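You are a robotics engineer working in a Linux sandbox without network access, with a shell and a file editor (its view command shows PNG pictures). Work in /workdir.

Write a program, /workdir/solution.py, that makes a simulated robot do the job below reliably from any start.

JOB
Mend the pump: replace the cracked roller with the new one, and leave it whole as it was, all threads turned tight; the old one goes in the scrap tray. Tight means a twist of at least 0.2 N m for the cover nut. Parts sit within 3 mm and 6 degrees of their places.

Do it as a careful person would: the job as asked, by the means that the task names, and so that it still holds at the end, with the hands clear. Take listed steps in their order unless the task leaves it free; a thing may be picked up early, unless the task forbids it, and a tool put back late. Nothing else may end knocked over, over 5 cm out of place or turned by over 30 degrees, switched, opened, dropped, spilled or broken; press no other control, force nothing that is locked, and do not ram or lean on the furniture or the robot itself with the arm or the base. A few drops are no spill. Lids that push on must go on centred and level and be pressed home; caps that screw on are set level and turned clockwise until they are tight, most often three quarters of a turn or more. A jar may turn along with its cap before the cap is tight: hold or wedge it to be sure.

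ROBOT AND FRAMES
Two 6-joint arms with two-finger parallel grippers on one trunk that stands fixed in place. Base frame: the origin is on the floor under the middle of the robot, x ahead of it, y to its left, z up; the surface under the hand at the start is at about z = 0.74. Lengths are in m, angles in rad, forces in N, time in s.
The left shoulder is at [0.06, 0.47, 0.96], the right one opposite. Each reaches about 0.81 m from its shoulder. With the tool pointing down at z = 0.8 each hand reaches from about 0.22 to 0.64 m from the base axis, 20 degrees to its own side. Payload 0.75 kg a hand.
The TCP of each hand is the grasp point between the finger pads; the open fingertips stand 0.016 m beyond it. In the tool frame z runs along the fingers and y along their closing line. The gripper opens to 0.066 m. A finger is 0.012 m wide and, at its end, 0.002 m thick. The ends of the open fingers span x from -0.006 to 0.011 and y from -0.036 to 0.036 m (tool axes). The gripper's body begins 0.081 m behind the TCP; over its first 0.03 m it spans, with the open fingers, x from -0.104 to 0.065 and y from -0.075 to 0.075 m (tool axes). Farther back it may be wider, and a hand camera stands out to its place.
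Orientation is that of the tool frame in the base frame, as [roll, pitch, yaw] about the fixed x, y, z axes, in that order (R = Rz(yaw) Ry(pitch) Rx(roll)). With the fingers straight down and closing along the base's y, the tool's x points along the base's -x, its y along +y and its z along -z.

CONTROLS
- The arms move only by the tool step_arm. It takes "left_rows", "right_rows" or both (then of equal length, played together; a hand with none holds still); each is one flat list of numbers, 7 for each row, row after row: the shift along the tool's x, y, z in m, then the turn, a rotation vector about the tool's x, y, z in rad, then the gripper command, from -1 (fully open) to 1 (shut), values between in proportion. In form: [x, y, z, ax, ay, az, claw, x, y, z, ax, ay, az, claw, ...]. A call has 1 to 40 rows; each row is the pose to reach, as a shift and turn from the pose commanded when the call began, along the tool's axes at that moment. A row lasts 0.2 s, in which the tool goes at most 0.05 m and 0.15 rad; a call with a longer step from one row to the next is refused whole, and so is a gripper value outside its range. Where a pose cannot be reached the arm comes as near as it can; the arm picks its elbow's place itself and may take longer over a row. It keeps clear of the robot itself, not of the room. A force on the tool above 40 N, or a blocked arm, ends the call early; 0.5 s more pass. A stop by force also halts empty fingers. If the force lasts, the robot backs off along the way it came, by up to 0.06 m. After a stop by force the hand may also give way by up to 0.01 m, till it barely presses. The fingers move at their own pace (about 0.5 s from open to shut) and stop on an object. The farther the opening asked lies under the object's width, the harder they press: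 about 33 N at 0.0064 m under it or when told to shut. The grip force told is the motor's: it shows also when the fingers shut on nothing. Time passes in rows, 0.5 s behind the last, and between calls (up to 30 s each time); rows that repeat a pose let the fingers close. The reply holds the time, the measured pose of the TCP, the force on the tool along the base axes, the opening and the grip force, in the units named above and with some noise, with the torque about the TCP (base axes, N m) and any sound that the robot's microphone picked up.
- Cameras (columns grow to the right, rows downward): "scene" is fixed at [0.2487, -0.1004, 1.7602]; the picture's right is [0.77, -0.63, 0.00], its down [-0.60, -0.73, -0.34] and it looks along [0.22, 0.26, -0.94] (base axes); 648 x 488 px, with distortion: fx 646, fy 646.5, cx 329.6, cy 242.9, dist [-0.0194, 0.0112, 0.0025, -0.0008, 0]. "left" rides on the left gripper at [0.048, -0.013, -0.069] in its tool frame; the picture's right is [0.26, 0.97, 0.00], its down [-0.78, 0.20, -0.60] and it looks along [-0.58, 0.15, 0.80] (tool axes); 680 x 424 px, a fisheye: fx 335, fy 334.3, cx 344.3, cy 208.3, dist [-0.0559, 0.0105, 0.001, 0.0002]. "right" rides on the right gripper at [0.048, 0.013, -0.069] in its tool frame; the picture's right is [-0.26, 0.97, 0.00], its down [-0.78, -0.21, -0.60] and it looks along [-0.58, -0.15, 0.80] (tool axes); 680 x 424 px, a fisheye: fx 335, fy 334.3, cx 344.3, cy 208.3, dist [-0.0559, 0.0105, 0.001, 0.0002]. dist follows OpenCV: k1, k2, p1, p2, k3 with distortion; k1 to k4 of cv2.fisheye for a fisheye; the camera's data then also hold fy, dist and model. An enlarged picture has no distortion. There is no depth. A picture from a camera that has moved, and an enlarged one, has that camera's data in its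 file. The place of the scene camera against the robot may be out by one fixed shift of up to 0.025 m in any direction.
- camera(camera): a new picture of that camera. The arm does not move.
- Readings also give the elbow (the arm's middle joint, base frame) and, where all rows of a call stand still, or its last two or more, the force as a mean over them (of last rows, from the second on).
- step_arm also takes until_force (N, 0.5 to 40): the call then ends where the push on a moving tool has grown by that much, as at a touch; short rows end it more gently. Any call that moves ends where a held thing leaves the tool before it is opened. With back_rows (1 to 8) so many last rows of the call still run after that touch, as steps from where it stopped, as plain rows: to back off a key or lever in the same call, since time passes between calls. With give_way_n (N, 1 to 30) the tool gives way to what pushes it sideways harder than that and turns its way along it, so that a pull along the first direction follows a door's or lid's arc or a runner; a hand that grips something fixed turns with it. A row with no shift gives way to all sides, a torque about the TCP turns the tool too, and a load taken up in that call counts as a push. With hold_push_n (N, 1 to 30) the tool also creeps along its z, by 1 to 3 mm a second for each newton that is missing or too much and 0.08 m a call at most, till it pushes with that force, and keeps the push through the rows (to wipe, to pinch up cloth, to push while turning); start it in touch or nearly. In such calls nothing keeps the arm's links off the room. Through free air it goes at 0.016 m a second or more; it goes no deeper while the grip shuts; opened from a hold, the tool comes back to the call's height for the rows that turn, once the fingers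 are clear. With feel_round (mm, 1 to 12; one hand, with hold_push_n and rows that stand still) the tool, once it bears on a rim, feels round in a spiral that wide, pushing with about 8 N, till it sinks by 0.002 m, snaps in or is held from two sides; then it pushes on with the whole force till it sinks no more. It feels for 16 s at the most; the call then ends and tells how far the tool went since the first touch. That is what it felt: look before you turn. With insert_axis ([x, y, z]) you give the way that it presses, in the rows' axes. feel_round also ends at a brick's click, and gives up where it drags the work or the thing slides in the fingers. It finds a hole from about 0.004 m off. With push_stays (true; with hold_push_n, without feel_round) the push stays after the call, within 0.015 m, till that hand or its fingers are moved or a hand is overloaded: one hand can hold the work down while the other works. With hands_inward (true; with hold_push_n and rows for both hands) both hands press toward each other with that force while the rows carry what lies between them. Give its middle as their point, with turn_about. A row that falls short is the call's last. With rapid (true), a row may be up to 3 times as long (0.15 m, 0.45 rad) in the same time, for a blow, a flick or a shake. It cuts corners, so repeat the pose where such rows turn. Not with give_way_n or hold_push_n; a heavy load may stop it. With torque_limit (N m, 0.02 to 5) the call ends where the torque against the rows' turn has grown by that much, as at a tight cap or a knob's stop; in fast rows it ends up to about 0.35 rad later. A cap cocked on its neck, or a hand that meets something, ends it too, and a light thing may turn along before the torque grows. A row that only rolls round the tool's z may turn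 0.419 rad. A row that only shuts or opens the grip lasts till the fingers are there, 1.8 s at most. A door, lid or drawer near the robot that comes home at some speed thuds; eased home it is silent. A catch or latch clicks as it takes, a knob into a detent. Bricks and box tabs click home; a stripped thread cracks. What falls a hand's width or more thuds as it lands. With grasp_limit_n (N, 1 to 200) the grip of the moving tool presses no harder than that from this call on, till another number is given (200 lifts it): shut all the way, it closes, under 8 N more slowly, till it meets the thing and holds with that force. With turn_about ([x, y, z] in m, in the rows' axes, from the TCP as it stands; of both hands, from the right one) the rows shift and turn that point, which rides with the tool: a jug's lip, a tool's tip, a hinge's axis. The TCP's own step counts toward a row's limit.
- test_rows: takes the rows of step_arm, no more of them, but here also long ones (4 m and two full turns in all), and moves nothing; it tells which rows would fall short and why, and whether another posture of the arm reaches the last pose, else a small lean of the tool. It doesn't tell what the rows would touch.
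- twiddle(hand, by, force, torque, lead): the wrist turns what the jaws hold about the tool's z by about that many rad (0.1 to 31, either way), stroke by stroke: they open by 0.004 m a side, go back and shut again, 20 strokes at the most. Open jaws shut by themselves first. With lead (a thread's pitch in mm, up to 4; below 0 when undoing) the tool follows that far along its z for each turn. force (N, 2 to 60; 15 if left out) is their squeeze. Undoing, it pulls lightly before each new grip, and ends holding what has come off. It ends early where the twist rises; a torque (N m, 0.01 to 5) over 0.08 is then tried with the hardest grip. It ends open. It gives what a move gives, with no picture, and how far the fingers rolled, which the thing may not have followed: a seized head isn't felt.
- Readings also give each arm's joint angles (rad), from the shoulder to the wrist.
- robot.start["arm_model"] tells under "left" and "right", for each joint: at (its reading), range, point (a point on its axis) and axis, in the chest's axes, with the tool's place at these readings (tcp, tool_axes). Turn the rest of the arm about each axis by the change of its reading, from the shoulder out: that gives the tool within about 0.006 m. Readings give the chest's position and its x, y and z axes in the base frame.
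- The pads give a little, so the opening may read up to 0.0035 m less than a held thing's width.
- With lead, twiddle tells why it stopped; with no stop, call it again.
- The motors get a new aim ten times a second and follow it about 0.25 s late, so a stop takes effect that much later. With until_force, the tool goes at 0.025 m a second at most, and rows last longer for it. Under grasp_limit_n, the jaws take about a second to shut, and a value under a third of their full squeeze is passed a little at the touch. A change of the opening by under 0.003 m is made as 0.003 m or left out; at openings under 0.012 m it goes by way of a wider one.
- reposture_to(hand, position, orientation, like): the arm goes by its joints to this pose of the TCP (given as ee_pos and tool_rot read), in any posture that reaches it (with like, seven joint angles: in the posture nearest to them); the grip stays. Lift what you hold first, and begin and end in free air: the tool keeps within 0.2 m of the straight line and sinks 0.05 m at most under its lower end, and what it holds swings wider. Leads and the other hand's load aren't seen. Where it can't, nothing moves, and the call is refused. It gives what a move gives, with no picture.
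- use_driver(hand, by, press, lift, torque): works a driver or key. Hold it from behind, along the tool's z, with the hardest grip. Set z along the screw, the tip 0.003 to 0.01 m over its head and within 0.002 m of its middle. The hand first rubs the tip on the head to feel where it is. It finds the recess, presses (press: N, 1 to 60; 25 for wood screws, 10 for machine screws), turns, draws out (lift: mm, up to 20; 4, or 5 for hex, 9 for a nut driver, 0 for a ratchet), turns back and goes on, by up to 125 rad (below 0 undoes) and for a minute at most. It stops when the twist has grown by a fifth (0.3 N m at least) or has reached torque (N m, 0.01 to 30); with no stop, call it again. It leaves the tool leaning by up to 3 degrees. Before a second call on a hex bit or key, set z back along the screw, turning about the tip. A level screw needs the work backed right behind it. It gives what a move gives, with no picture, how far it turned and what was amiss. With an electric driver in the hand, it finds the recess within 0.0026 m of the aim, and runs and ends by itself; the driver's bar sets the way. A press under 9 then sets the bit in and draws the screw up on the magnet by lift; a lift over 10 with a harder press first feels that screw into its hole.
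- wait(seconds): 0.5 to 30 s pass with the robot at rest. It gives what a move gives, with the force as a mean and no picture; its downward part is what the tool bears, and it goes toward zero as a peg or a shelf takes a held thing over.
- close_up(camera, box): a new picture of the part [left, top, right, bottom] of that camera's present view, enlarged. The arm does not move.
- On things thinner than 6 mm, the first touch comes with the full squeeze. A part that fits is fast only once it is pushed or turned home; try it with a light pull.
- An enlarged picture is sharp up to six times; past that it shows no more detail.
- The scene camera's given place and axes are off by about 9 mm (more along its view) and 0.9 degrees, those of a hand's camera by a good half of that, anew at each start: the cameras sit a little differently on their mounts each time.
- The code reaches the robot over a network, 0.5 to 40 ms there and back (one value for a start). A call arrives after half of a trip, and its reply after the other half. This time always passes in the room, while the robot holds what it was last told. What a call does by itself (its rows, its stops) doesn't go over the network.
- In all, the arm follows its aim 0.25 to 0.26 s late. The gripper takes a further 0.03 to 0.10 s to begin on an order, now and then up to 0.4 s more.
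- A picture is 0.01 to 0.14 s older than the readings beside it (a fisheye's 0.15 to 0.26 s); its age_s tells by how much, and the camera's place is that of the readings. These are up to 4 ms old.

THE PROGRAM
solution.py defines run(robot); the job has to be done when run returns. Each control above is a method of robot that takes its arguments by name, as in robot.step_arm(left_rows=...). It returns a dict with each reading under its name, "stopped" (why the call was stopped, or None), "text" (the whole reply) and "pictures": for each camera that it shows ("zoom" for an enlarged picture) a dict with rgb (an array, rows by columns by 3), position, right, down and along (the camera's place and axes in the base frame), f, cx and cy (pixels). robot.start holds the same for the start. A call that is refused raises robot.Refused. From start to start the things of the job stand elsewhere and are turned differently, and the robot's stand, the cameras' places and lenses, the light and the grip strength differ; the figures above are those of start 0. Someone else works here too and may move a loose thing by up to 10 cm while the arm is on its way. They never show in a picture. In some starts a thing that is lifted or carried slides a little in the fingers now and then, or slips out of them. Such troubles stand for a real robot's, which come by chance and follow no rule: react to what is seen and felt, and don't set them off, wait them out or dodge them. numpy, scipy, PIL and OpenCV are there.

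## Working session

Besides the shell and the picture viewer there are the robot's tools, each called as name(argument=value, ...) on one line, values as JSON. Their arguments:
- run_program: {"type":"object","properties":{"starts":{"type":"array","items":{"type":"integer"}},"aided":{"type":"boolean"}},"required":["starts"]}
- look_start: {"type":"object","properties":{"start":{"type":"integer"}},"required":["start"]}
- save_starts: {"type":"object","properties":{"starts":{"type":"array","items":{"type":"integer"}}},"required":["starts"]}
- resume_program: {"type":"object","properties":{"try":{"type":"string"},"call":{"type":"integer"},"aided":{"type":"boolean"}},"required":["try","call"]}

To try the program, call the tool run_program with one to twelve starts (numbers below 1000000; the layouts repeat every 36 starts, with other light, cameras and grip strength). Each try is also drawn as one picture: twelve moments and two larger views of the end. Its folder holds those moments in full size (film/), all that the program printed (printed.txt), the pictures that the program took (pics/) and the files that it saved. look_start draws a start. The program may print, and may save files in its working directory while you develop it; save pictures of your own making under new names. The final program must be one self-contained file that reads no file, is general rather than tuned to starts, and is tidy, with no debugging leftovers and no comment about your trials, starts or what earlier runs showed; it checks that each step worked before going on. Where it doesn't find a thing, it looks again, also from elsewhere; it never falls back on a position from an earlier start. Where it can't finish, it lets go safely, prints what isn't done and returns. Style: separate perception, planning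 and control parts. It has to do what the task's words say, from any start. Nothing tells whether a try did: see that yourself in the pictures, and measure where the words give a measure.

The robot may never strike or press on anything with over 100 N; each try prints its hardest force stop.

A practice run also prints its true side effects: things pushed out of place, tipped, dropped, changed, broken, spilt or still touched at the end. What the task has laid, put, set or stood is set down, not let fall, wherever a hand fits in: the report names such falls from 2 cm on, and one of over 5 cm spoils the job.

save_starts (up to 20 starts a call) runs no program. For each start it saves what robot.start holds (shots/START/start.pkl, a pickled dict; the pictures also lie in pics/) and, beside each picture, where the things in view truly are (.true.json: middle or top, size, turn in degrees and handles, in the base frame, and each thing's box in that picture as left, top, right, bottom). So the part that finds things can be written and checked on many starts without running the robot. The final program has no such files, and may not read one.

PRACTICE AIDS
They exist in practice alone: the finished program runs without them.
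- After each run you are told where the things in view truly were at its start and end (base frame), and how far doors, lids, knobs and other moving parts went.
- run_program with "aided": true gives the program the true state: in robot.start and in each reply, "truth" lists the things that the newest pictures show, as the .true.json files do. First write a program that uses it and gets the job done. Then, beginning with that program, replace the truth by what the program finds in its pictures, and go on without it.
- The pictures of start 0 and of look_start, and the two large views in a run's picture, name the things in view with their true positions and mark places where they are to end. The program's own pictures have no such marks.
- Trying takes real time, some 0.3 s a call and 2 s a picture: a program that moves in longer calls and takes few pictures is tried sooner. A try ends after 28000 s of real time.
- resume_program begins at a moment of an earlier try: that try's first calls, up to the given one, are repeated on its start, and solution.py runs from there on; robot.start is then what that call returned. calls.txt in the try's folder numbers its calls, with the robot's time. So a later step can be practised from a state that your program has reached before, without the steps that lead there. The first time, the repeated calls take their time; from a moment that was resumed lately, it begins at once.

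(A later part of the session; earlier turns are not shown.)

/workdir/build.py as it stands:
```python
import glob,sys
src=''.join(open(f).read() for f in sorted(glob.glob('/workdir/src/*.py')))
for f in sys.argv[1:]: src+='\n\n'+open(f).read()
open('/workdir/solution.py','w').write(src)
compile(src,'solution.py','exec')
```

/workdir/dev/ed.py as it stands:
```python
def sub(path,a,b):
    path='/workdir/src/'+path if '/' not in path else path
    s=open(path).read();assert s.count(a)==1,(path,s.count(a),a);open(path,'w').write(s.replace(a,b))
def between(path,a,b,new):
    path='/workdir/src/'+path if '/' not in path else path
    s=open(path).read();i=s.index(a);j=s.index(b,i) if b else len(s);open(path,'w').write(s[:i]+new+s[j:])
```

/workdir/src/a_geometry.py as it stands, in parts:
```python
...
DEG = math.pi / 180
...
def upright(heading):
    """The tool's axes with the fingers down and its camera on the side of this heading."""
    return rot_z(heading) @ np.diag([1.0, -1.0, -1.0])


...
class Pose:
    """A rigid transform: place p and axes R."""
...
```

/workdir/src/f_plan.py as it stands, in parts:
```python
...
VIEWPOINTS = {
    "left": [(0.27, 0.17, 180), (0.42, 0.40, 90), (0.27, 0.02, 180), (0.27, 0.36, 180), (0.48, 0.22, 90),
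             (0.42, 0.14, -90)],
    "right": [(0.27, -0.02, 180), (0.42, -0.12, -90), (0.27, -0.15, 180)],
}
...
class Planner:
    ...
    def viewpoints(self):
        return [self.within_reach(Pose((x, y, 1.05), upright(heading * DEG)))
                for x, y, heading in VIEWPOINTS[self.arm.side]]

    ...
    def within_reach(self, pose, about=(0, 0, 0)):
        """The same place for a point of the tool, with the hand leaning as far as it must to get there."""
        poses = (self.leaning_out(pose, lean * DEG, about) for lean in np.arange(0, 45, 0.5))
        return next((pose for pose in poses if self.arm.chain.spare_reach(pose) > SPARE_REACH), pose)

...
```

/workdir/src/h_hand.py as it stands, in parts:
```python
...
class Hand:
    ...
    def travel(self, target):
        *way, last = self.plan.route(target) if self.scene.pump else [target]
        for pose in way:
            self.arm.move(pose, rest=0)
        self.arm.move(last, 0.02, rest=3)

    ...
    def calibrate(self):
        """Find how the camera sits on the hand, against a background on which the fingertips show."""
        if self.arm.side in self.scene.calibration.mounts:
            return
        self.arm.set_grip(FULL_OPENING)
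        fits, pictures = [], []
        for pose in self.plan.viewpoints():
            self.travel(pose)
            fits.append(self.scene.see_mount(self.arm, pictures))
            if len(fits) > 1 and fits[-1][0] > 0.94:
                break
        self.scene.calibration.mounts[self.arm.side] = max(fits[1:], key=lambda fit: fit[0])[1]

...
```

```bash
cd /workdir/dev && python3 - <<'E'
from ed import *
sub('f_plan.py','''        return [self.within_reach(Pose((x, y, 1.05), upright(heading * DEG)))
                for x, y, heading in VIEWPOINTS[self.arm.side]]''','''        return [self.within_reach(Pose((x, y, 1.05), upright((heading + turn) * DEG)))
                for turn in (0, -35) for x, y, heading in VIEWPOINTS[self.arm.side]]''')
sub('h_hand.py','''        for pose in self.plan.viewpoints():
            self.travel(pose)
            fits.append''','''        for pose in self.plan.viewpoints()[:6]:
            self.travel(pose)
            fits.append''')
E
cd .. && python3 build.py dev/wrap.py
```

```text
(no output)
```

run_program(starts=[44,64,65,71,48,63,47,67,51,60,62,50], aided=true)

```text
start 44: the program ran to its end; ended at 1347 s after 793 calls; force stops 1, the hardest at 40 N; side effects: none; picture: runs/036_start44/film.png
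truly, at the start (base frame, m): pump drive middle [0.423, 0.076, 0.821], turned -64.0 degrees; roller middle [0.553, 0.238, 0.765], turned -175.0 degrees; roller middle [0.425, 0.101, 0.847], turned -64.0 degrees; roller plate middle [0.423, 0.076, 0.872], turned -64.0 degrees; pump cover middle [0.423, 0.076, 0.884], turned -64.0 degrees; shaft cap middle [0.423, 0.076, 0.891], turned -64.0 degrees; cover nut middle [0.387, 0.15, 0.858], turned -64.0 degrees; cover nut middle [0.458, 0.002, 0.858], turned -64.0 degrees; cracked roller middle [0.4, 0.065, 0.847], turned -64.0 degrees; scrap top [0.599, -0.097, 0.754], turned -85.0 degrees; sample label middle [0.536, -0.285, 0.815], turned -90.0 degrees; blue kit board middle [0.48, 0.124, 0.745], turned -85.0 degrees
truly, at the end (base frame, m): pump drive middle [0.406, 0.107, 0.821], turned -54.0 degrees; roller middle [0.386, 0.092, 0.847], turned -113.0 degrees; roller middle [0.429, 0.097, 0.847], turned -54.0 degrees; roller middle [0.404, 0.132, 0.847], turned -54.0 degrees; roller plate middle [0.406, 0.107, 0.872], turned -54.0 degrees; pump cover middle [0.407, 0.106, 0.884], turned -54.0 degrees; shaft cap middle [0.406, 0.107, 0.891], turned 153.0 degrees; cover nut middle [0.358, 0.173, 0.858], turned 104.0 degrees; cover nut middle [0.454, 0.04, 0.858], turned -180.0 degrees; cracked roller middle [0.6, -0.103, 0.769], turned 110.0 degrees; scrap top [0.6, -0.097, 0.754], turned -85.0 degrees; brown mailer left front ear middle [0.318, -0.455, 0.741], turned to -0.0 degrees (shut 90.0, open 0.0); brown mailer left inner wall middle [0.415, -0.381, 0.741], turned to 0.0 degrees (shut 90.0, open 0.0); brown mailer left wall top middle [0.415, -0.415, 0.741], turned to 0.0 degrees (shut 90.0, open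 0.0); sample label middle [0.536, -0.285, 0.815], turned -90.0 degrees; brown mailer left outer wall middle [0.415, -0.45, 0.741], turned to 0.0 degrees (shut 90.0, open 0.0)
truly, parts that move: brown mailer left front ear turns from 90 (shut) to 0 (open) degrees: -0 at the start, -0 to -0 on the way, -0 at the end; brown mailer left inner wall turns from 90 (shut) to 0 (open) degrees: 0 at the start, 0 to 0 on the way, 0 at the end; brown mailer left wall top turns from 90 (shut) to 0 (open) degrees: 0 at the start, 0 to 0 on the way, 0 at the end; brown mailer left outer wall turns from 90 (shut) to 0 (open) degrees: 0 at the start, 0 to 0 on the way, 0 at the end; brown mailer left back ear turns from 90 (shut) to 0 (open) degrees: 0 at the start, 0 to 0 on the way, 0 at the end
The pump is mended and closed, and the cracked roller is in the scrap tray.

start 64: the program ran to its end; ended at 1467 s after 848 calls; force stops 1, the hardest at 42 N; side effects: none; picture: runs/036_start64/film.png
truly, at the start (base frame, m): pump drive middle [0.503, 0.145, 0.821], turned -46.0 degrees; roller middle [0.494, 0.387, 0.765], turned -138.0 degrees; roller middle [0.497, 0.169, 0.847], turned -46.0 degrees; roller plate middle [0.503, 0.145, 0.872], turned -46.0 degrees; pump cover middle [0.503, 0.145, 0.884], turned -46.0 degrees; shaft cap middle [0.503, 0.145, 0.891], turned -46.0 degrees; cover nut middle [0.446, 0.204, 0.858], turned -46.0 degrees; cover nut middle [0.561, 0.086, 0.858], turned -46.0 degrees; cracked roller middle [0.485, 0.128, 0.847], turned -46.0 degrees; scrap top [0.605, -0.046, 0.754], turned -88.0 degrees; sample label middle [0.536, -0.235, 0.815], turned -90.0 degrees; blue kit board middle [0.497, 0.18, 0.745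], turned -88.0 degrees; scrap tray middle [0.605, -0.046, 0.763], turned -88.0 degrees
truly, at the end (base frame, m): pump drive middle [0.472, 0.175, 0.821], turned -40.0 degrees; roller middle [0.456, 0.156, 0.847], turned -77.0 degrees; roller middle [0.497, 0.17, 0.847], turned -40.0 degrees; roller middle [0.464, 0.198, 0.847], turned -40.0 degrees; roller plate middle [0.473, 0.175, 0.872], turned -40.0 degrees; pump cover middle [0.473, 0.174, 0.884], turned -40.0 degrees; shaft cap middle [0.472, 0.175, 0.891], turned -51.0 degrees; cover nut middle [0.41, 0.228, 0.858], turned -107.0 degrees; cover nut middle [0.535, 0.122, 0.858], turned 37.0 degrees; cracked roller middle [0.598, -0.032, 0.769], turned -150.0 degrees; scrap top [0.602, -0.048, 0.754], turned -87.0 degrees; brown mailer left front ear middle [0.318, -0.405, 0.741], turned to -0.0 degrees (shut 90.0, open 0.0); brown mailer left wall top middle [0.415, -0.365, 0.741], turned to 0.0 degrees (shut 90.0, open 0.0); brown mailer left inner wall middle [0.415, -0.331, 0.741], turned to 0.0 degrees (shut 90.0, open 0.0); brown mailer left outer wall middle [0.415, -0.4, 0.741], turned to 0.0 degrees (shut 90.0, open 0.0); sample label middle [0.536, -0.235, 0.815], turned -90.0 degrees
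truly, parts that move: brown mailer left front ear turns from 90 (shut) to 0 (open) degrees: -0 at the start, -0 to -0 on the way, -0 at the end; brown mailer left wall top turns from 90 (shut) to 0 (open) degrees: 0 at the start, 0 to 0 on the way, 0 at the end; brown mailer left inner wall turns from 90 (shut) to 0 (open) degrees: 0 at the start, 0 to 0 on the way, 0 at the end; brown mailer left outer wall turns from 90 (shut) to 0 (open) degrees: 0 at the start, 0 to 0 on the way, 0 at the end; brown mailer front wall turns from 90 (shut) to 0 (open) degrees: 0 at the start, 0 to 0 on the way, 0 at the end
The pump is mended and closed, and the cracked roller is in the scrap tray.

start 65: the program ran to its end; ended at 1280 s after 726 calls; force stops 0; side effects: none; picture: runs/036_start65/film.png
truly, at the start (base frame, m): pump drive middle [0.411, 0.033, 0.821], turned -114.0 degrees; roller middle [0.28, 0.18, 0.765], turned -140.0 degrees; roller middle [0.414, 0.008, 0.847], turned -114.0 degrees; roller plate middle [0.411, 0.033, 0.872], turned -114.0 degrees; pump cover middle [0.411, 0.033, 0.884], turned -114.0 degrees; shaft cap middle [0.411, 0.033, 0.891], turned -114.0 degrees; cover nut middle [0.445, 0.108, 0.858], turned -114.0 degrees; cover nut middle [0.378, -0.042, 0.858], turned -114.0 degrees; cracked roller middle [0.389, 0.043, 0.847], turned -114.0 degrees; scrap top [0.471, -0.158, 0.754], turned -92.0 degrees; sample label middle [0.436, -0.335, 0.815], turned -90.0 degrees; blue kit board middle [0.381, 0.076, 0.745], turned -92.0 degrees; scrap tray middle [0.471, -0.158, 0.763], turned -92.0 degrees; label feeder middle [0.471, -0.335, 0.777], turned -90.0 degrees; brown mailer left inner wall middle [0.315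, -0.431, 0.741], turned to 0.0 degrees (shut 90.0, open 0.0); brown mailer left wall top middle [0.315, -0.465, 0.741], turned to 0.0 degrees (shut 90.0, open 0.0)
truly, at the end (base frame, m): pump drive middle [0.389, 0.035, 0.821], turned -127.0 degrees; roller middle [0.369, 0.049, 0.847], turned -123.0 degrees; roller middle [0.386, 0.01, 0.847], turned -127.0 degrees; roller middle [0.412, 0.044, 0.847], turned -127.0 degrees; roller plate middle [0.389, 0.034, 0.872], turned -127.0 degrees; pump cover middle [0.389, 0.035, 0.884], turned -127.0 degrees; shaft cap middle [0.389, 0.035, 0.891], turned -143.0 degrees; cover nut middle [0.438, 0.1, 0.858], turned 49.0 degrees; cover nut middle [0.34, -0.031, 0.858], turned -74.0 degrees; cracked roller middle [0.473, -0.157, 0.769], turned -55.0 degrees; scrap top [0.472, -0.158, 0.754], turned -92.0 degrees; sample label middle [0.436, -0.335, 0.815], turned -90.0 degrees; brown mailer left inner wall middle [0.315, -0.431, 0.741], turned to 0.0 degrees (shut 90.0, open 0.0); label feeder middle [0.471, -0.335, 0.777], turned -90.0 degrees; brown mailer left wall top middle [0.315, -0.465, 0.741], turned to 0.0 degrees (shut 90.0, open 0.0); brown mailer left outer wall middle [0.315, -0.5, 0.741], turned to 0.0 degrees (shut 90.0, open 0.0)
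truly, parts that move: brown mailer left inner wall turns from 90 (shut) to 0 (open) degrees: 0 at the start, 0 to 0 on the way, 0 at the end; brown mailer left wall top turns from 90 (shut) to 0 (open) degrees: 0 at the start, 0 to 0 on the way, 0 at the end; brown mailer left outer wall turns from 90 (shut) to 0 (open) degrees: 0 at the start, 0 to 0 on the way, 0 at the end
The pump is mended and closed, and the cracked roller is in the scrap tray.

start 71: the program ran to its end; ended at 1536 s after 911 calls; force stops 1, the hardest at 40 N; side effects: none; picture: runs/036_start71/film.png
truly, at the start (base frame, m): pump drive middle [0.429, 0.073, 0.821], turned -69.0 degrees; roller middle [0.574, 0.094, 0.765], turned -23.0 degrees; roller plate middle [0.429, 0.073, 0.872], turned -69.0 degrees; pump cover middle [0.429, 0.073, 0.884], turned -69.0 degrees; shaft cap middle [0.429, 0.073, 0.891], turned -69.0 degrees; cover nut middle [0.4, 0.15, 0.858], turned -69.0 degrees; cover nut middle [0.458, -0.004, 0.858], turned -69.0 degrees; cracked roller middle [0.405, 0.064, 0.847], turned -69.0 degrees; scrap top [0.543, -0.119, 0.754], turned -93.0 degrees; blue kit board middle [0.454, 0.116, 0.745], turned -93.0 degrees; sample label middle [0.536, -0.285, 0.815], turned -90.0 degrees; scrap tray middle [0.543, -0.119, 0.763], turned -93.0 degrees
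truly, at the end (base frame, m): pump drive middle [0.415, 0.107, 0.821], turned -56.0 degrees; roller middle [0.395, 0.093, 0.847], turned 17.0 degrees; roller middle [0.438, 0.096, 0.847], turned -56.0 degrees; roller middle [0.414, 0.132, 0.847], turned -56.0 degrees; roller plate middle [0.415, 0.107, 0.872], turned -56.0 degrees; pump cover middle [0.414, 0.107, 0.884], turned -56.0 degrees; shaft cap middle [0.415, 0.107, 0.891], turned 15.0 degrees; cover nut middle [0.369, 0.175, 0.858], turned -124.0 degrees; cover nut middle [0.461, 0.039, 0.858], turned 103.0 degrees; cracked roller middle [0.535, -0.13, 0.769], turned -57.0 degrees; scrap top [0.543, -0.119, 0.754], turned -93.0 degrees; brown mailer left front ear middle [0.318, -0.455, 0.741], turned to -0.0 degrees (shut 90.0, open 0.0); brown mailer left inner wall middle [0.415, -0.381, 0.741], turned to 0.0 degrees (shut 90.0, open 0.0); brown mailer left wall top middle [0.415, -0.415, 0.741], turned to 0.0 degrees (shut 90.0, open 0.0); sample label middle [0.536, -0.285, 0.815], turned -90.0 degrees; brown mailer left outer wall middle [0.415, -0.45, 0.741], turned to 0.0 degrees (shut 90.0, open 0.0)
truly, parts that move: brown mailer left front ear turns from 90 (shut) to 0 (open) degrees: -0 at the start, -0 to -0 on the way, -0 at the end; brown mailer left inner wall turns from 90 (shut) to 0 (open) degrees: 0 at the start, 0 to 0 on the way, 0 at the end; brown mailer left wall top turns from 90 (shut) to 0 (open) degrees: 0 at the start, 0 to 0 on the way, 0 at the end; brown mailer left outer wall turns from 90 (shut) to 0 (open) degrees: 0 at the start, 0 to 0 on the way, 0 at the end; brown mailer left back ear turns from 90 (shut) to 0 (open) degrees: 0 at the start, 0 to 0 on the way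, 0 at the end; brown mailer front wall turns from 90 (shut) to 0 (open) degrees: 0 at the start, 0 to 0 on the way, 0 at the end
The pump is mended and closed, and the cracked roller is in the scrap tray.

start 48: the program ran to its end; ended at 1330 s after 735 calls; force stops 1, the hardest at 40 N; side effects: none; picture: runs/036_start48/film.png
truly, at the start (base frame, m): pump drive middle [0.384, 0.05, 0.821], turned -74.0 degrees; roller middle [0.527, 0.144, 0.765], turned -78.0 degrees; roller middle [0.39, 0.075, 0.847], turned -74.0 degrees; roller plate middle [0.384, 0.05, 0.872], turned -74.0 degrees; pump cover middle [0.384, 0.05, 0.884], turned -74.0 degrees; shaft cap middle [0.384, 0.05, 0.891], turned -74.0 degrees; cover nut middle [0.362, 0.129, 0.858], turned -74.0 degrees; cover nut middle [0.406, -0.028, 0.858], turned -74.0 degrees; cracked roller middle [0.36, 0.044, 0.847], turned -74.0 degrees; scrap top [0.548, -0.09, 0.754], turned -87.0 degrees; sample label middle [0.486, -0.285, 0.815], turned -90.0 degrees; blue kit board middle [0.437, 0.135, 0.745], turned -87.0 degrees; scrap tray middle [0.548, -0.09, 0.763], turned -87.0 degrees; label feeder middle [0.521, -0.285, 0.777], turned -90.0 degrees; brown mailer left inner wall middle [0.365, -0.381, 0.741], turned to 0.0 degrees (shut 90.0, open 0.0)
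truly, at the end (base frame, m): pump drive middle [0.377, 0.076, 0.821], turned -64.0 degrees; roller middle [0.355, 0.064, 0.847], turned -17.0 degrees; roller middle [0.398, 0.062, 0.847], turned -63.0 degrees; roller middle [0.379, 0.1, 0.847], turned -63.0 degrees; roller plate middle [0.378, 0.076, 0.872], turned 176.0 degrees; pump cover middle [0.377, 0.075, 0.884], turned -63.0 degrees; shaft cap middle [0.377, 0.076, 0.891], turned -84.0 degrees; cover nut middle [0.341, 0.149, 0.858], turned -148.0 degrees; cover nut middle [0.414, 0.002, 0.858], turned 150.0 degrees; cracked roller middle [0.543, -0.101, 0.769], turned 168.0 degrees; scrap top [0.548, -0.09, 0.754], turned -87.0 degrees; sample label middle [0.486, -0.285, 0.815], turned -90.0 degrees; brown mailer left inner wall middle [0.365, -0.381, 0.741], turned to 0.0 degrees (shut 90.0, open 0.0); brown mailer left wall top middle [0.365, -0.415, 0.741], turned to 0.0 degrees (shut 90.0, open 0.0); brown mailer left front ear middle [0.268, -0.455, 0.741], turned to -0.0 degrees (shut 90.0, open 0.0); brown mailer left outer wall middle [0.365, -0.45, 0.741], turned to 0.0 degrees (shut 90.0, open 0.0)
truly, parts that move: brown mailer left inner wall turns from 90 (shut) to 0 (open) degrees: 0 at the start, 0 to 0 on the way, 0 at the end; brown mailer left wall top turns from 90 (shut) to 0 (open) degrees: 0 at the start, 0 to 0 on the way, 0 at the end; brown mailer left front ear turns from 90 (shut) to 0 (open) degrees: -0 at the start, -0 to -0 on the way, -0 at the end; brown mailer left outer wall turns from 90 (shut) to 0 (open) degrees: 0 at the start, 0 to 0 on the way, 0 at the end
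The pump is mended and closed, and the cracked roller is in the scrap tray.

start 63: the program ran to its end; ended at 1570 s after 938 calls; force stops 0; side effects: none; picture: runs/036_start63/film.png
truly, at the start (base frame, m): pump drive middle [0.382, 0.079, 0.821], turned -60.0 degrees; roller middle [0.32, 0.286, 0.765], turned 3.0 degrees; roller middle [0.404, 0.066, 0.847], turned -60.0 degrees; roller middle [0.382, 0.104, 0.847], turned -60.0 degrees; roller plate middle [0.382, 0.079, 0.872], turned -60.0 degrees; pump cover middle [0.382, 0.079, 0.884], turned -60.0 degrees; shaft cap middle [0.382, 0.079, 0.891], turned -60.0 degrees; cover nut middle [0.342, 0.15, 0.858], turned -60.0 degrees; cover nut middle [0.423, 0.008, 0.858], turned -60.0 degrees; cracked roller middle [0.36, 0.067, 0.847], turned -60.0 degrees; scrap top [0.521, -0.124, 0.754], turned -88.0 degrees; blue kit board middle [0.415, 0.103, 0.745], turned -88.0 degrees; sample label middle [0.486, -0.285, 0.815], turned -90.0 degrees; scrap tray middle [0.521, -0.124, 0.763], turned -88.0 degrees; label feeder middle [0.521, -0.285, 0.777], turned -90.0 degrees; brown mailer left inner wall middle [0.365, -0.381, 0.741], turned to 0.0 degrees (shut 90.0, open 0.0)
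truly, at the end (base frame, m): pump drive middle [0.369, 0.083, 0.821], turned -65.0 degrees; roller middle [0.346, 0.073, 0.847], turned 62.0 degrees; roller middle [0.389, 0.069, 0.847], turned -65.0 degrees; roller middle [0.371, 0.108, 0.847], turned -66.0 degrees; roller plate middle [0.369, 0.083, 0.872], turned -66.0 degrees; pump cover middle [0.369, 0.083, 0.884], turned -66.0 degrees; shaft cap middle [0.369, 0.083, 0.891], turned -67.0 degrees; cover nut middle [0.335, 0.158, 0.858], turned -168.0 degrees; cover nut middle [0.403, 0.009, 0.858], turned -106.0 degrees; cracked roller middle [0.522, -0.125, 0.769], turned -70.0 degrees; scrap top [0.522, -0.124, 0.754], turned -88.0 degrees; sample label middle [0.486, -0.285, 0.815], turned -90.0 degrees; brown mailer left inner wall middle [0.365, -0.381, 0.741], turned to 0.0 degrees (shut 90.0, open 0.0); brown mailer left wall top middle [0.365, -0.415, 0.741], turned to 0.0 degrees (shut 90.0, open 0.0); brown mailer left front ear middle [0.268, -0.455, 0.741], turned to -0.0 degrees (shut 90.0, open 0.0); brown mailer left outer wall middle [0.365, -0.45, 0.741], turned to 0.0 degrees (shut 90.0, open 0.0)
truly, parts that move: brown mailer left inner wall turns from 90 (shut) to 0 (open) degrees: 0 at the start, 0 to 0 on the way, 0 at the end; brown mailer left wall top turns from 90 (shut) to 0 (open) degrees: 0 at the start, 0 to 0 on the way, 0 at the end; brown mailer left front ear turns from 90 (shut) to 0 (open) degrees: -0 at the start, -0 to -0 on the way, -0 at the end; brown mailer left outer wall turns from 90 (shut) to 0 (open) degrees: 0 at the start, 0 to 0 on the way, 0 at the end
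The pump is mended and closed, and the cracked roller is in the scrap tray.

start 47: the program ran to its end; ended at 1315 s after 776 calls; force stops 0; side effects: none; picture: runs/036_start47/film.png
truly, at the start (base frame, m): pump drive middle [0.486, 0.133, 0.821], turned -101.0 degrees; roller middle [0.428, 0.31, 0.765], turned 159.0 degrees; roller middle [0.502, 0.152, 0.847], turned -101.0 degrees; roller plate middle [0.486, 0.133, 0.872], turned -101.0 degrees; pump cover middle [0.486, 0.133, 0.884], turned -101.0 degrees; shaft cap middle [0.486, 0.133, 0.891], turned -101.0 degrees; cover nut middle [0.501, 0.213, 0.858], turned -101.0 degrees; cover nut middle [0.471, 0.052, 0.858], turned -101.0 degrees; cracked roller middle [0.462, 0.137, 0.847], turned -101.0 degrees; scrap top [0.484, -0.054, 0.754], turned 159.0 degrees; blue kit board middle [0.436, 0.106, 0.745], turned -95.0 degrees; scrap tray middle [0.484, -0.054, 0.763], turned 159.0 degrees; sample label middle [0.486, -0.285, 0.815], turned -90.0 degrees
truly, at the end (base frame, m): pump drive middle [0.483, 0.132, 0.821], turned -102.0 degrees; roller middle [0.459, 0.136, 0.847], turned -179.0 degrees; roller middle [0.491, 0.108, 0.847], turned -102.0 degrees; roller middle [0.5, 0.15, 0.847], turned -102.0 degrees; roller plate middle [0.483, 0.131, 0.872], turned -102.0 degrees; pump cover middle [0.484, 0.132, 0.884], turned -102.0 degrees; shaft cap middle [0.483, 0.132, 0.891], turned -115.0 degrees; cover nut middle [0.5, 0.212, 0.858], turned 40.0 degrees; cover nut middle [0.466, 0.051, 0.858], turned 78.0 degrees; cracked roller middle [0.487, -0.052, 0.769], turned 177.0 degrees; scrap top [0.485, -0.054, 0.754], turned 159.0 degrees; sample label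 middle [0.486, -0.285, 0.815], turned -90.0 degrees; brown mailer left inner wall middle [0.365, -0.381, 0.741], turned to 0.0 degrees (shut 90.0, open 0.0); brown mailer left wall top middle [0.365, -0.415, 0.741], turned to 0.0 degrees (shut 90.0, open 0.0); brown mailer left front ear middle [0.268, -0.455, 0.741], turned to -0.0 degrees (shut 90.0, open 0.0); brown mailer left outer wall middle [0.365, -0.45, 0.741], turned to 0.0 degrees (shut 90.0, open 0.0)
truly, parts that move: brown mailer left inner wall turns from 90 (shut) to 0 (open) degrees: 0 at the start, 0 to 0 on the way, 0 at the end; brown mailer left wall top turns from 90 (shut) to 0 (open) degrees: 0 at the start, 0 to 0 on the way, 0 at the end; brown mailer left front ear turns from 90 (shut) to 0 (open) degrees: -0 at the start, -0 to -0 on the way, -0 at the end; brown mailer left outer wall turns from 90 (shut) to 0 (open) degrees: 0 at the start, 0 to 0 on the way, 0 at the end
The pump is mended and closed, and the cracked roller is in the scrap tray.

start 67: the program ran to its end; ended at 1322 s after 698 calls; force stops 0; side effects: none; picture: runs/036_start67/film.png
truly, at the start (base frame, m): pump drive middle [0.402, 0.034, 0.821], turned -127.0 degrees; roller middle [0.264, 0.285, 0.765], turned -9.0 degrees; roller middle [0.399, 0.01, 0.847], turned -127.0 degrees; roller plate middle [0.402, 0.034, 0.872], turned -127.0 degrees; pump cover middle [0.402, 0.034, 0.884], turned -127.0 degrees; shaft cap middle [0.402, 0.034, 0.891], turned -127.0 degrees; cover nut middle [0.451, 0.1, 0.858], turned -127.0 degrees; cover nut middle [0.352, -0.031, 0.858], turned -127.0 degrees; cracked roller middle [0.382, 0.05, 0.847], turned -127.0 degrees; scrap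 top [0.475, -0.155, 0.754], turned -86.0 degrees; sample label middle [0.436, -0.335, 0.815], turned -90.0 degrees; blue kit board middle [0.36, 0.068, 0.745], turned -86.0 degrees; scrap tray middle [0.475, -0.155, 0.763], turned -86.0 degrees; label feeder middle [0.471, -0.335, 0.777], turned -90.0 degrees; brown mailer left inner wall middle [0.315, -0.431, 0.741], turned to 0.0 degrees (shut 90.0, open 0.0); brown mailer left wall top middle [0.315, -0.465, 0.741], turned to 0.0 degrees (shut 90.0, open 0.0)
truly, at the end (base frame, m): pump drive middle [0.398, 0.035, 0.821], turned -129.0 degrees; roller middle [0.379, 0.051, 0.847], turned -5.0 degrees; roller middle [0.394, 0.011, 0.847], turned -128.0 degrees; roller middle [0.421, 0.044, 0.847], turned -128.0 degrees; roller plate middle [0.398, 0.035, 0.872], turned -128.0 degrees; pump cover middle [0.398, 0.036, 0.884], turned -129.0 degrees; shaft cap middle [0.398, 0.035, 0.891], turned -128.0 degrees; cover nut middle [0.449, 0.1, 0.858], turned 118.0 degrees; cover nut middle [0.347, -0.029, 0.858], turned 12.0 degrees; cracked roller middle [0.475, -0.153, 0.769], turned 121.0 degrees; scrap top [0.475, -0.155, 0.754], turned -86.0 degrees; sample label middle [0.436, -0.335, 0.815], turned -90.0 degrees; brown mailer left inner wall middle [0.315, -0.431, 0.741], turned to 0.0 degrees (shut 90.0, open 0.0); brown mailer left wall top middle [0.315, -0.465, 0.741], turned to 0.0 degrees (shut 90.0, open 0.0); label feeder middle [0.471, -0.335, 0.777], turned -90.0 degrees; brown mailer left outer wall middle [0.315, -0.5, 0.741], turned to 0.0 degrees (shut 90.0, open 0.0)
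truly, parts that move: brown mailer left inner wall turns from 90 (shut) to 0 (open) degrees: 0 at the start, 0 to 0 on the way, 0 at the end; brown mailer left wall top turns from 90 (shut) to 0 (open) degrees: 0 at the start, 0 to 0 on the way, 0 at the end; brown mailer left outer wall turns from 90 (shut) to 0 (open) degrees: 0 at the start, 0 to 0 on the way, 0 at the end
The pump is mended and closed, and the cracked roller is in the scrap tray.

start 51: the program ran to its end; ended at 268 s after 121 calls; force stops 0; side effects: pp nut1 is still touched; picture: runs/036_start51/film.png
truly, at the start (base frame, m): pump drive middle [0.401, 0.078, 0.821], turned -95.0 degrees; roller middle [0.281, 0.22, 0.765], turned -61.0 degrees; roller middle [0.412, 0.056, 0.847], turned -95.0 degrees; roller plate middle [0.401, 0.078, 0.872], turned -95.0 degrees; pump cover middle [0.401, 0.078, 0.884], turned -95.0 degrees; shaft cap middle [0.401, 0.078, 0.891], turned -95.0 degrees; cover nut middle [0.408, 0.16, 0.858], turned -95.0 degrees; cover nut middle [0.394, -0.004, 0.858], turned -95.0 degrees; cracked roller middle [0.377, 0.08, 0.847], turned -95.0 degrees; scrap top [0.471, -0.126, 0.754], turned 24.0 degrees; blue kit board middle [0.359, 0.001, 0.745], turned -89.0 degrees; scrap tray middle [0.471, -0.126, 0.763], turned 24.0 degrees; green lead middle [0.489, 0.345, 0.743]; sample label middle [0.436, -0.435, 0.815], turned -90.0 degrees
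truly, at the end (base frame, m): pump drive middle [0.399, 0.077, 0.821], turned -96.0 degrees; roller middle [0.281, 0.22, 0.765], turned -61.0 degrees; roller middle [0.41, 0.054, 0.847], turned -96.0 degrees; roller middle [0.414, 0.097, 0.847], turned -96.0 degrees; roller plate middle [0.4, 0.077, 0.872], turned -96.0 degrees; pump cover middle [0.399, 0.077, 0.884], turned -96.0 degrees; shaft cap middle [0.399, 0.077, 0.891], turned -96.0 degrees; cover nut middle [0.408, 0.159, 0.858], turned -96.0 degrees; cover nut middle [0.298, 0.428, 1.065], turned -70.0 degrees; cracked roller middle [0.375, 0.08, 0.847], turned -96.0 degrees; scrap top [0.471, -0.126, 0.754], turned 24.0 degrees; sample label middle [0.436, -0.435, 0.815], turned -90.0 degrees; label feeder middle [0.471, -0.435, 0.777], turned -90.0 degrees; brown mailer left inner wall middle [0.315, -0.531, 0.741], turned to 0.0 degrees (shut 90.0, open 0.0); purple lead middle [0.489, 0.45, 0.743]; green lead middle [0.489, 0.345, 0.743]
truly, parts that move: brown mailer left inner wall turns from 90 (shut) to 0 (open) degrees: 0 at the start, 0 to 0 on the way, 0 at the end; brown mailer left wall top turns from 90 (shut) to 0 (open) degrees: 0 at the start, 0 to 0 on the way, 0 at the end; brown mailer left outer wall turns from 90 (shut) to 0 (open) degrees: 0 at the start, 0 to 0 on the way, 0 at the end
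Could not take off the right cover nut: there is no room to set down the cover. Not done: take off the right cover nut; take off the left cover nut; take off the cover; take off the shaft cap; take off the roller plate; put the cracked roller in the scrap tray; fit the new roller; fit the roller plate; fit the shaft cap; fit the cover; put on the left cover nut; screw on the right cover nut; leave the pump near its place; tighten the left cover nut.

start 60: the program ran to its end; ended at 1178 s after 643 calls; force stops 0; side effects: none; picture: runs/036_start60/film.png
truly, at the start (base frame, m): pump drive middle [0.414, 0.143, 0.821], turned -93.0 degrees; roller middle [0.514, 0.138, 0.765], turned -13.0 degrees; roller middle [0.425, 0.121, 0.847], turned -93.0 degrees; roller plate middle [0.414, 0.143, 0.872], turned -93.0 degrees; pump cover middle [0.414, 0.143, 0.884], turned -93.0 degrees; shaft cap middle [0.414, 0.143, 0.891], turned -93.0 degrees; cover nut middle [0.418, 0.225, 0.858], turned -93.0 degrees; cover nut middle [0.409, 0.062, 0.858], turned -93.0 degrees; cracked roller middle [0.389, 0.145, 0.847], turned -93.0 degrees; scrap top [0.52, -0.049, 0.754], turned -92.0 degrees; sample label middle [0.486, -0.235, 0.815], turned -90.0 degrees; scrap tray middle [0.52, -0.049, 0.763], turned -92.0 degrees; blue kit board middle [0.427, 0.183, 0.745], turned -92.0 degrees; label feeder middle [0.521, -0.235, 0.777], turned -90.0 degrees; brown mailer left inner wall middle [0.365, -0.331, 0.741], turned to 0.0 degrees (shut 90.0, open 0.0)
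truly, at the end (base frame, m): pump drive middle [0.41, 0.143, 0.821], turned -93.0 degrees; roller middle [0.386, 0.145, 0.847], turned -143.0 degrees; roller middle [0.422, 0.121, 0.847], turned -93.0 degrees; roller middle [0.424, 0.164, 0.847], turned -93.0 degrees; roller plate middle [0.411, 0.143, 0.872], turned -93.0 degrees; pump cover middle [0.411, 0.143, 0.884], turned -93.0 degrees; shaft cap middle [0.41, 0.143, 0.891], turned -79.0 degrees; cover nut middle [0.415, 0.225, 0.858], turned 144.0 degrees; cover nut middle [0.405, 0.061, 0.858], turned 7.0 degrees; cracked roller middle [0.519, -0.074, 0.769], turned 176.0 degrees; scrap top [0.52, -0.049, 0.754], turned -92.0 degrees; brown mailer left front ear middle [0.268, -0.405, 0.741], turned to -0.0 degrees (shut 90.0, open 0.0); brown mailer left wall top middle [0.365, -0.365, 0.741], turned to 0.0 degrees (shut 90.0, open 0.0); brown mailer left inner wall middle [0.365, -0.331, 0.741], turned to 0.0 degrees (shut 90.0, open 0.0); sample label middle [0.486, -0.235, 0.815], turned -90.0 degrees; brown mailer left outer wall middle [0.365, -0.4, 0.741], turned to 0.0 degrees (shut 90.0, open 0.0)
truly, parts that move: brown mailer left inner wall turns from 90 (shut) to 0 (open) degrees: 0 at the start, 0 to 0 on the way, 0 at the end; brown mailer left front ear turns from 90 (shut) to 0 (open) degrees: -0 at the start, -0 to -0 on the way, -0 at the end; brown mailer left wall top turns from 90 (shut) to 0 (open) degrees: 0 at the start, 0 to 0 on the way, 0 at the end; brown mailer left outer wall turns from 90 (shut) to 0 (open) degrees: 0 at the start, 0 to 0 on the way, 0 at the end; brown mailer left back ear turns from 90 (shut) to 0 (open) degrees: 0 at the start, 0 to 0 on the way, 0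 at the end
The pump is mended and closed, and the cracked roller is in the scrap tray.

start 62: the program ran to its end; ended at 1222 s after 640 calls; force stops 0; side effects: none; picture: runs/036_start62/film.png
truly, at the start (base frame, m): pump drive middle [0.358, 0.18, 0.821], turned -98.0 degrees; roller middle [0.475, 0.187, 0.765], turned 34.0 degrees; roller middle [0.367, 0.157, 0.847], turned -98.0 degrees; roller middle [0.373, 0.2, 0.847], turned -98.0 degrees; roller plate middle [0.358, 0.18, 0.872], turned -98.0 degrees; pump cover middle [0.358, 0.18, 0.884], turned -98.0 degrees; shaft cap middle [0.358, 0.18, 0.891], turned -98.0 degrees; cover nut middle [0.369, 0.261, 0.858], turned -98.0 degrees; cover nut middle [0.347, 0.099, 0.858], turned -98.0 degrees; cracked roller middle [0.333, 0.183, 0.847], turned -98.0 degrees; scrap top [0.46, -0.053, 0.754], turned -92.0 degrees; brown mailer left back ear middle [0.412, -0.405, 0.741], turned to 0.0 degrees (shut 90.0, open 0.0); brown mailer back wall middle [0.413, -0.54, 0.741], turned to -0.0 degrees (shut 90.0, open 0.0); brown mailer middle [0.315, -0.54, 0.741], turned -90.0 degrees; brown mailer left outer wall middle [0.315, -0.4, 0.741], turned to 0.0 degrees (shut 90.0, open 0.0); brown mailer left lid wing middle [0.511, -0.419, 0.741], turned to 0.0 degrees (shut 90.0, open 0.0)
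truly, at the end (base frame, m): pump drive middle [0.353, 0.181, 0.821], turned -98.0 degrees; roller middle [0.329, 0.184, 0.847], turned -133.0 degrees; roller middle [0.362, 0.157, 0.847], turned -98.0 degrees; roller middle [0.368, 0.2, 0.847], turned -98.0 degrees; roller plate middle [0.353, 0.18, 0.872], turned -98.0 degrees; pump cover middle [0.353, 0.18, 0.884], turned -98.0 degrees; shaft cap middle [0.353, 0.181, 0.891], turned -93.0 degrees; cover nut middle [0.365, 0.262, 0.858], turned -95.0 degrees; cover nut middle [0.342, 0.099, 0.858], turned 71.0 degrees; cracked roller middle [0.454, -0.044, 0.769], turned -145.0 degrees; scrap top [0.46, -0.053, 0.754], turned -92.0 degrees; sample label middle [0.436, -0.235, 0.815], turned -90.0 degrees; brown mailer left wall top middle [0.315, -0.365, 0.741], turned to 0.0 degrees (shut 90.0, open 0.0); brown mailer left inner wall middle [0.315, -0.331, 0.741], turned to 0.0 degrees (shut 90.0, open 0.0); brown mailer left outer wall middle [0.315, -0.4, 0.741], turned to 0.0 degrees (shut 90.0, open 0.0); brown mailer left front ear middle [0.218, -0.405, 0.741], turned to -0.0 degrees (shut 90.0, open 0.0)
truly, parts that move: brown mailer left back ear turns from 90 (shut) to 0 (open) degrees: 0 at the start, 0 to 0 on the way, 0 at the end; brown mailer back wall turns from 90 (shut) to 0 (open) degrees: -0 at the start, -0 to -0 on the way, -0 at the end; brown mailer left outer wall turns from 90 (shut) to 0 (open) degrees: 0 at the start, 0 to 0 on the way, 0 at the end; brown mailer left lid wing turns from 90 (shut) to 0 (open) degrees: 0 at the start, 0 to 0 on the way, 0 at the end; brown mailer left wall top turns from 90 (shut) to 0 (open) degrees: 0 at the start, 0 to 0 on the way, 0 at the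 end; brown mailer left inner wall turns from 90 (shut) to 0 (open) degrees: 0 at the start, 0 to 0 on the way, 0 at the end; brown mailer left front ear turns from 90 (shut) to 0 (open) degrees: -0 at the start, -0 to -0 on the way, -0 at the end
The pump is mended and closed, and the cracked roller is in the scrap tray.

start 50: the program ran to its end; ended at 1362 s after 926 calls; force stops 0; side effects: none; picture: runs/036_start50/film.png
truly, at the start (base frame, m): pump drive middle [0.394, 0.111, 0.821], turned -56.0 degrees; roller middle [0.442, 0.295, 0.765], turned 160.0 degrees; roller middle [0.417, 0.1, 0.847], turned -56.0 degrees; roller middle [0.393, 0.136, 0.847], turned -56.0 degrees; roller plate middle [0.394, 0.111, 0.872], turned -56.0 degrees; pump cover middle [0.394, 0.111, 0.884], turned -56.0 degrees; shaft cap middle [0.394, 0.111, 0.891], turned -56.0 degrees; cover nut middle [0.349, 0.179, 0.858], turned -56.0 degrees; cover nut middle [0.44, 0.043, 0.858], turned -56.0 degrees; cracked roller middle [0.374, 0.097, 0.847], turned -56.0 degrees; scrap top [0.506, -0.104, 0.754], turned -87.0 degrees; blue kit board middle [0.396, 0.121, 0.745], turned -87.0 degrees; sample label middle [0.486, -0.285, 0.815], turned -90.0 degrees; scrap tray middle [0.506, -0.104, 0.763], turned -87.0 degrees; label feeder middle [0.521, -0.285, 0.777], turned -90.0 degrees
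truly, at the end (base frame, m): pump drive middle [0.394, 0.11, 0.821], turned -56.0 degrees; roller middle [0.373, 0.097, 0.847], turned -143.0 degrees; roller middle [0.417, 0.099, 0.847], turned -56.0 degrees; roller middle [0.393, 0.135, 0.847], turned -56.0 degrees; roller plate middle [0.394, 0.11, 0.872], turned -177.0 degrees; pump cover middle [0.48, 0.255, 0.789], turned -49.0 degrees; shaft cap middle [0.394, 0.11, 0.891], turned -62.0 degrees; cover nut middle [0.293, 0.015, 0.758], turned 73.0 degrees; cover nut middle [0.263, 0.06, 0.758], turned 12.0 degrees; cracked roller middle [0.508, -0.105, 0.769], turned -72.0 degrees; scrap top [0.507, -0.104, 0.754], turned -87.0 degrees; sample label middle [0.486, -0.285, 0.815], turned -90.0 degrees; brown mailer left inner wall middle [0.365, -0.381, 0.741], turned to 0.0 degrees (shut 90.0, open 0.0); brown mailer left wall top middle [0.365, -0.415, 0.741], turned to 0.0 degrees (shut 90.0, open 0.0); brown mailer left front ear middle [0.268, -0.455, 0.741], turned to -0.0 degrees (shut 90.0, open 0.0); brown mailer left outer wall middle [0.365, -0.45, 0.741], turned to 0.0 degrees (shut 90.0, open 0.0)
truly, parts that move: brown mailer left inner wall turns from 90 (shut) to 0 (open) degrees: 0 at the start, 0 to 0 on the way, 0 at the end; brown mailer left wall top turns from 90 (shut) to 0 (open) degrees: 0 at the start, 0 to 0 on the way, 0 at the end; brown mailer left front ear turns from 90 (shut) to 0 (open) degrees: -0 at the start, -0 to -0 on the way, -0 at the end; brown mailer left outer wall turns from 90 (shut) to 0 (open) degrees: 0 at the start, 0 to 0 on the way, 0 at the end
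Could not fit the cover: the cover does not go on. Not done: fit the cover; put on the left cover nut; screw on the right cover nut; leave the pump near its place; tighten the left cover nut.
```

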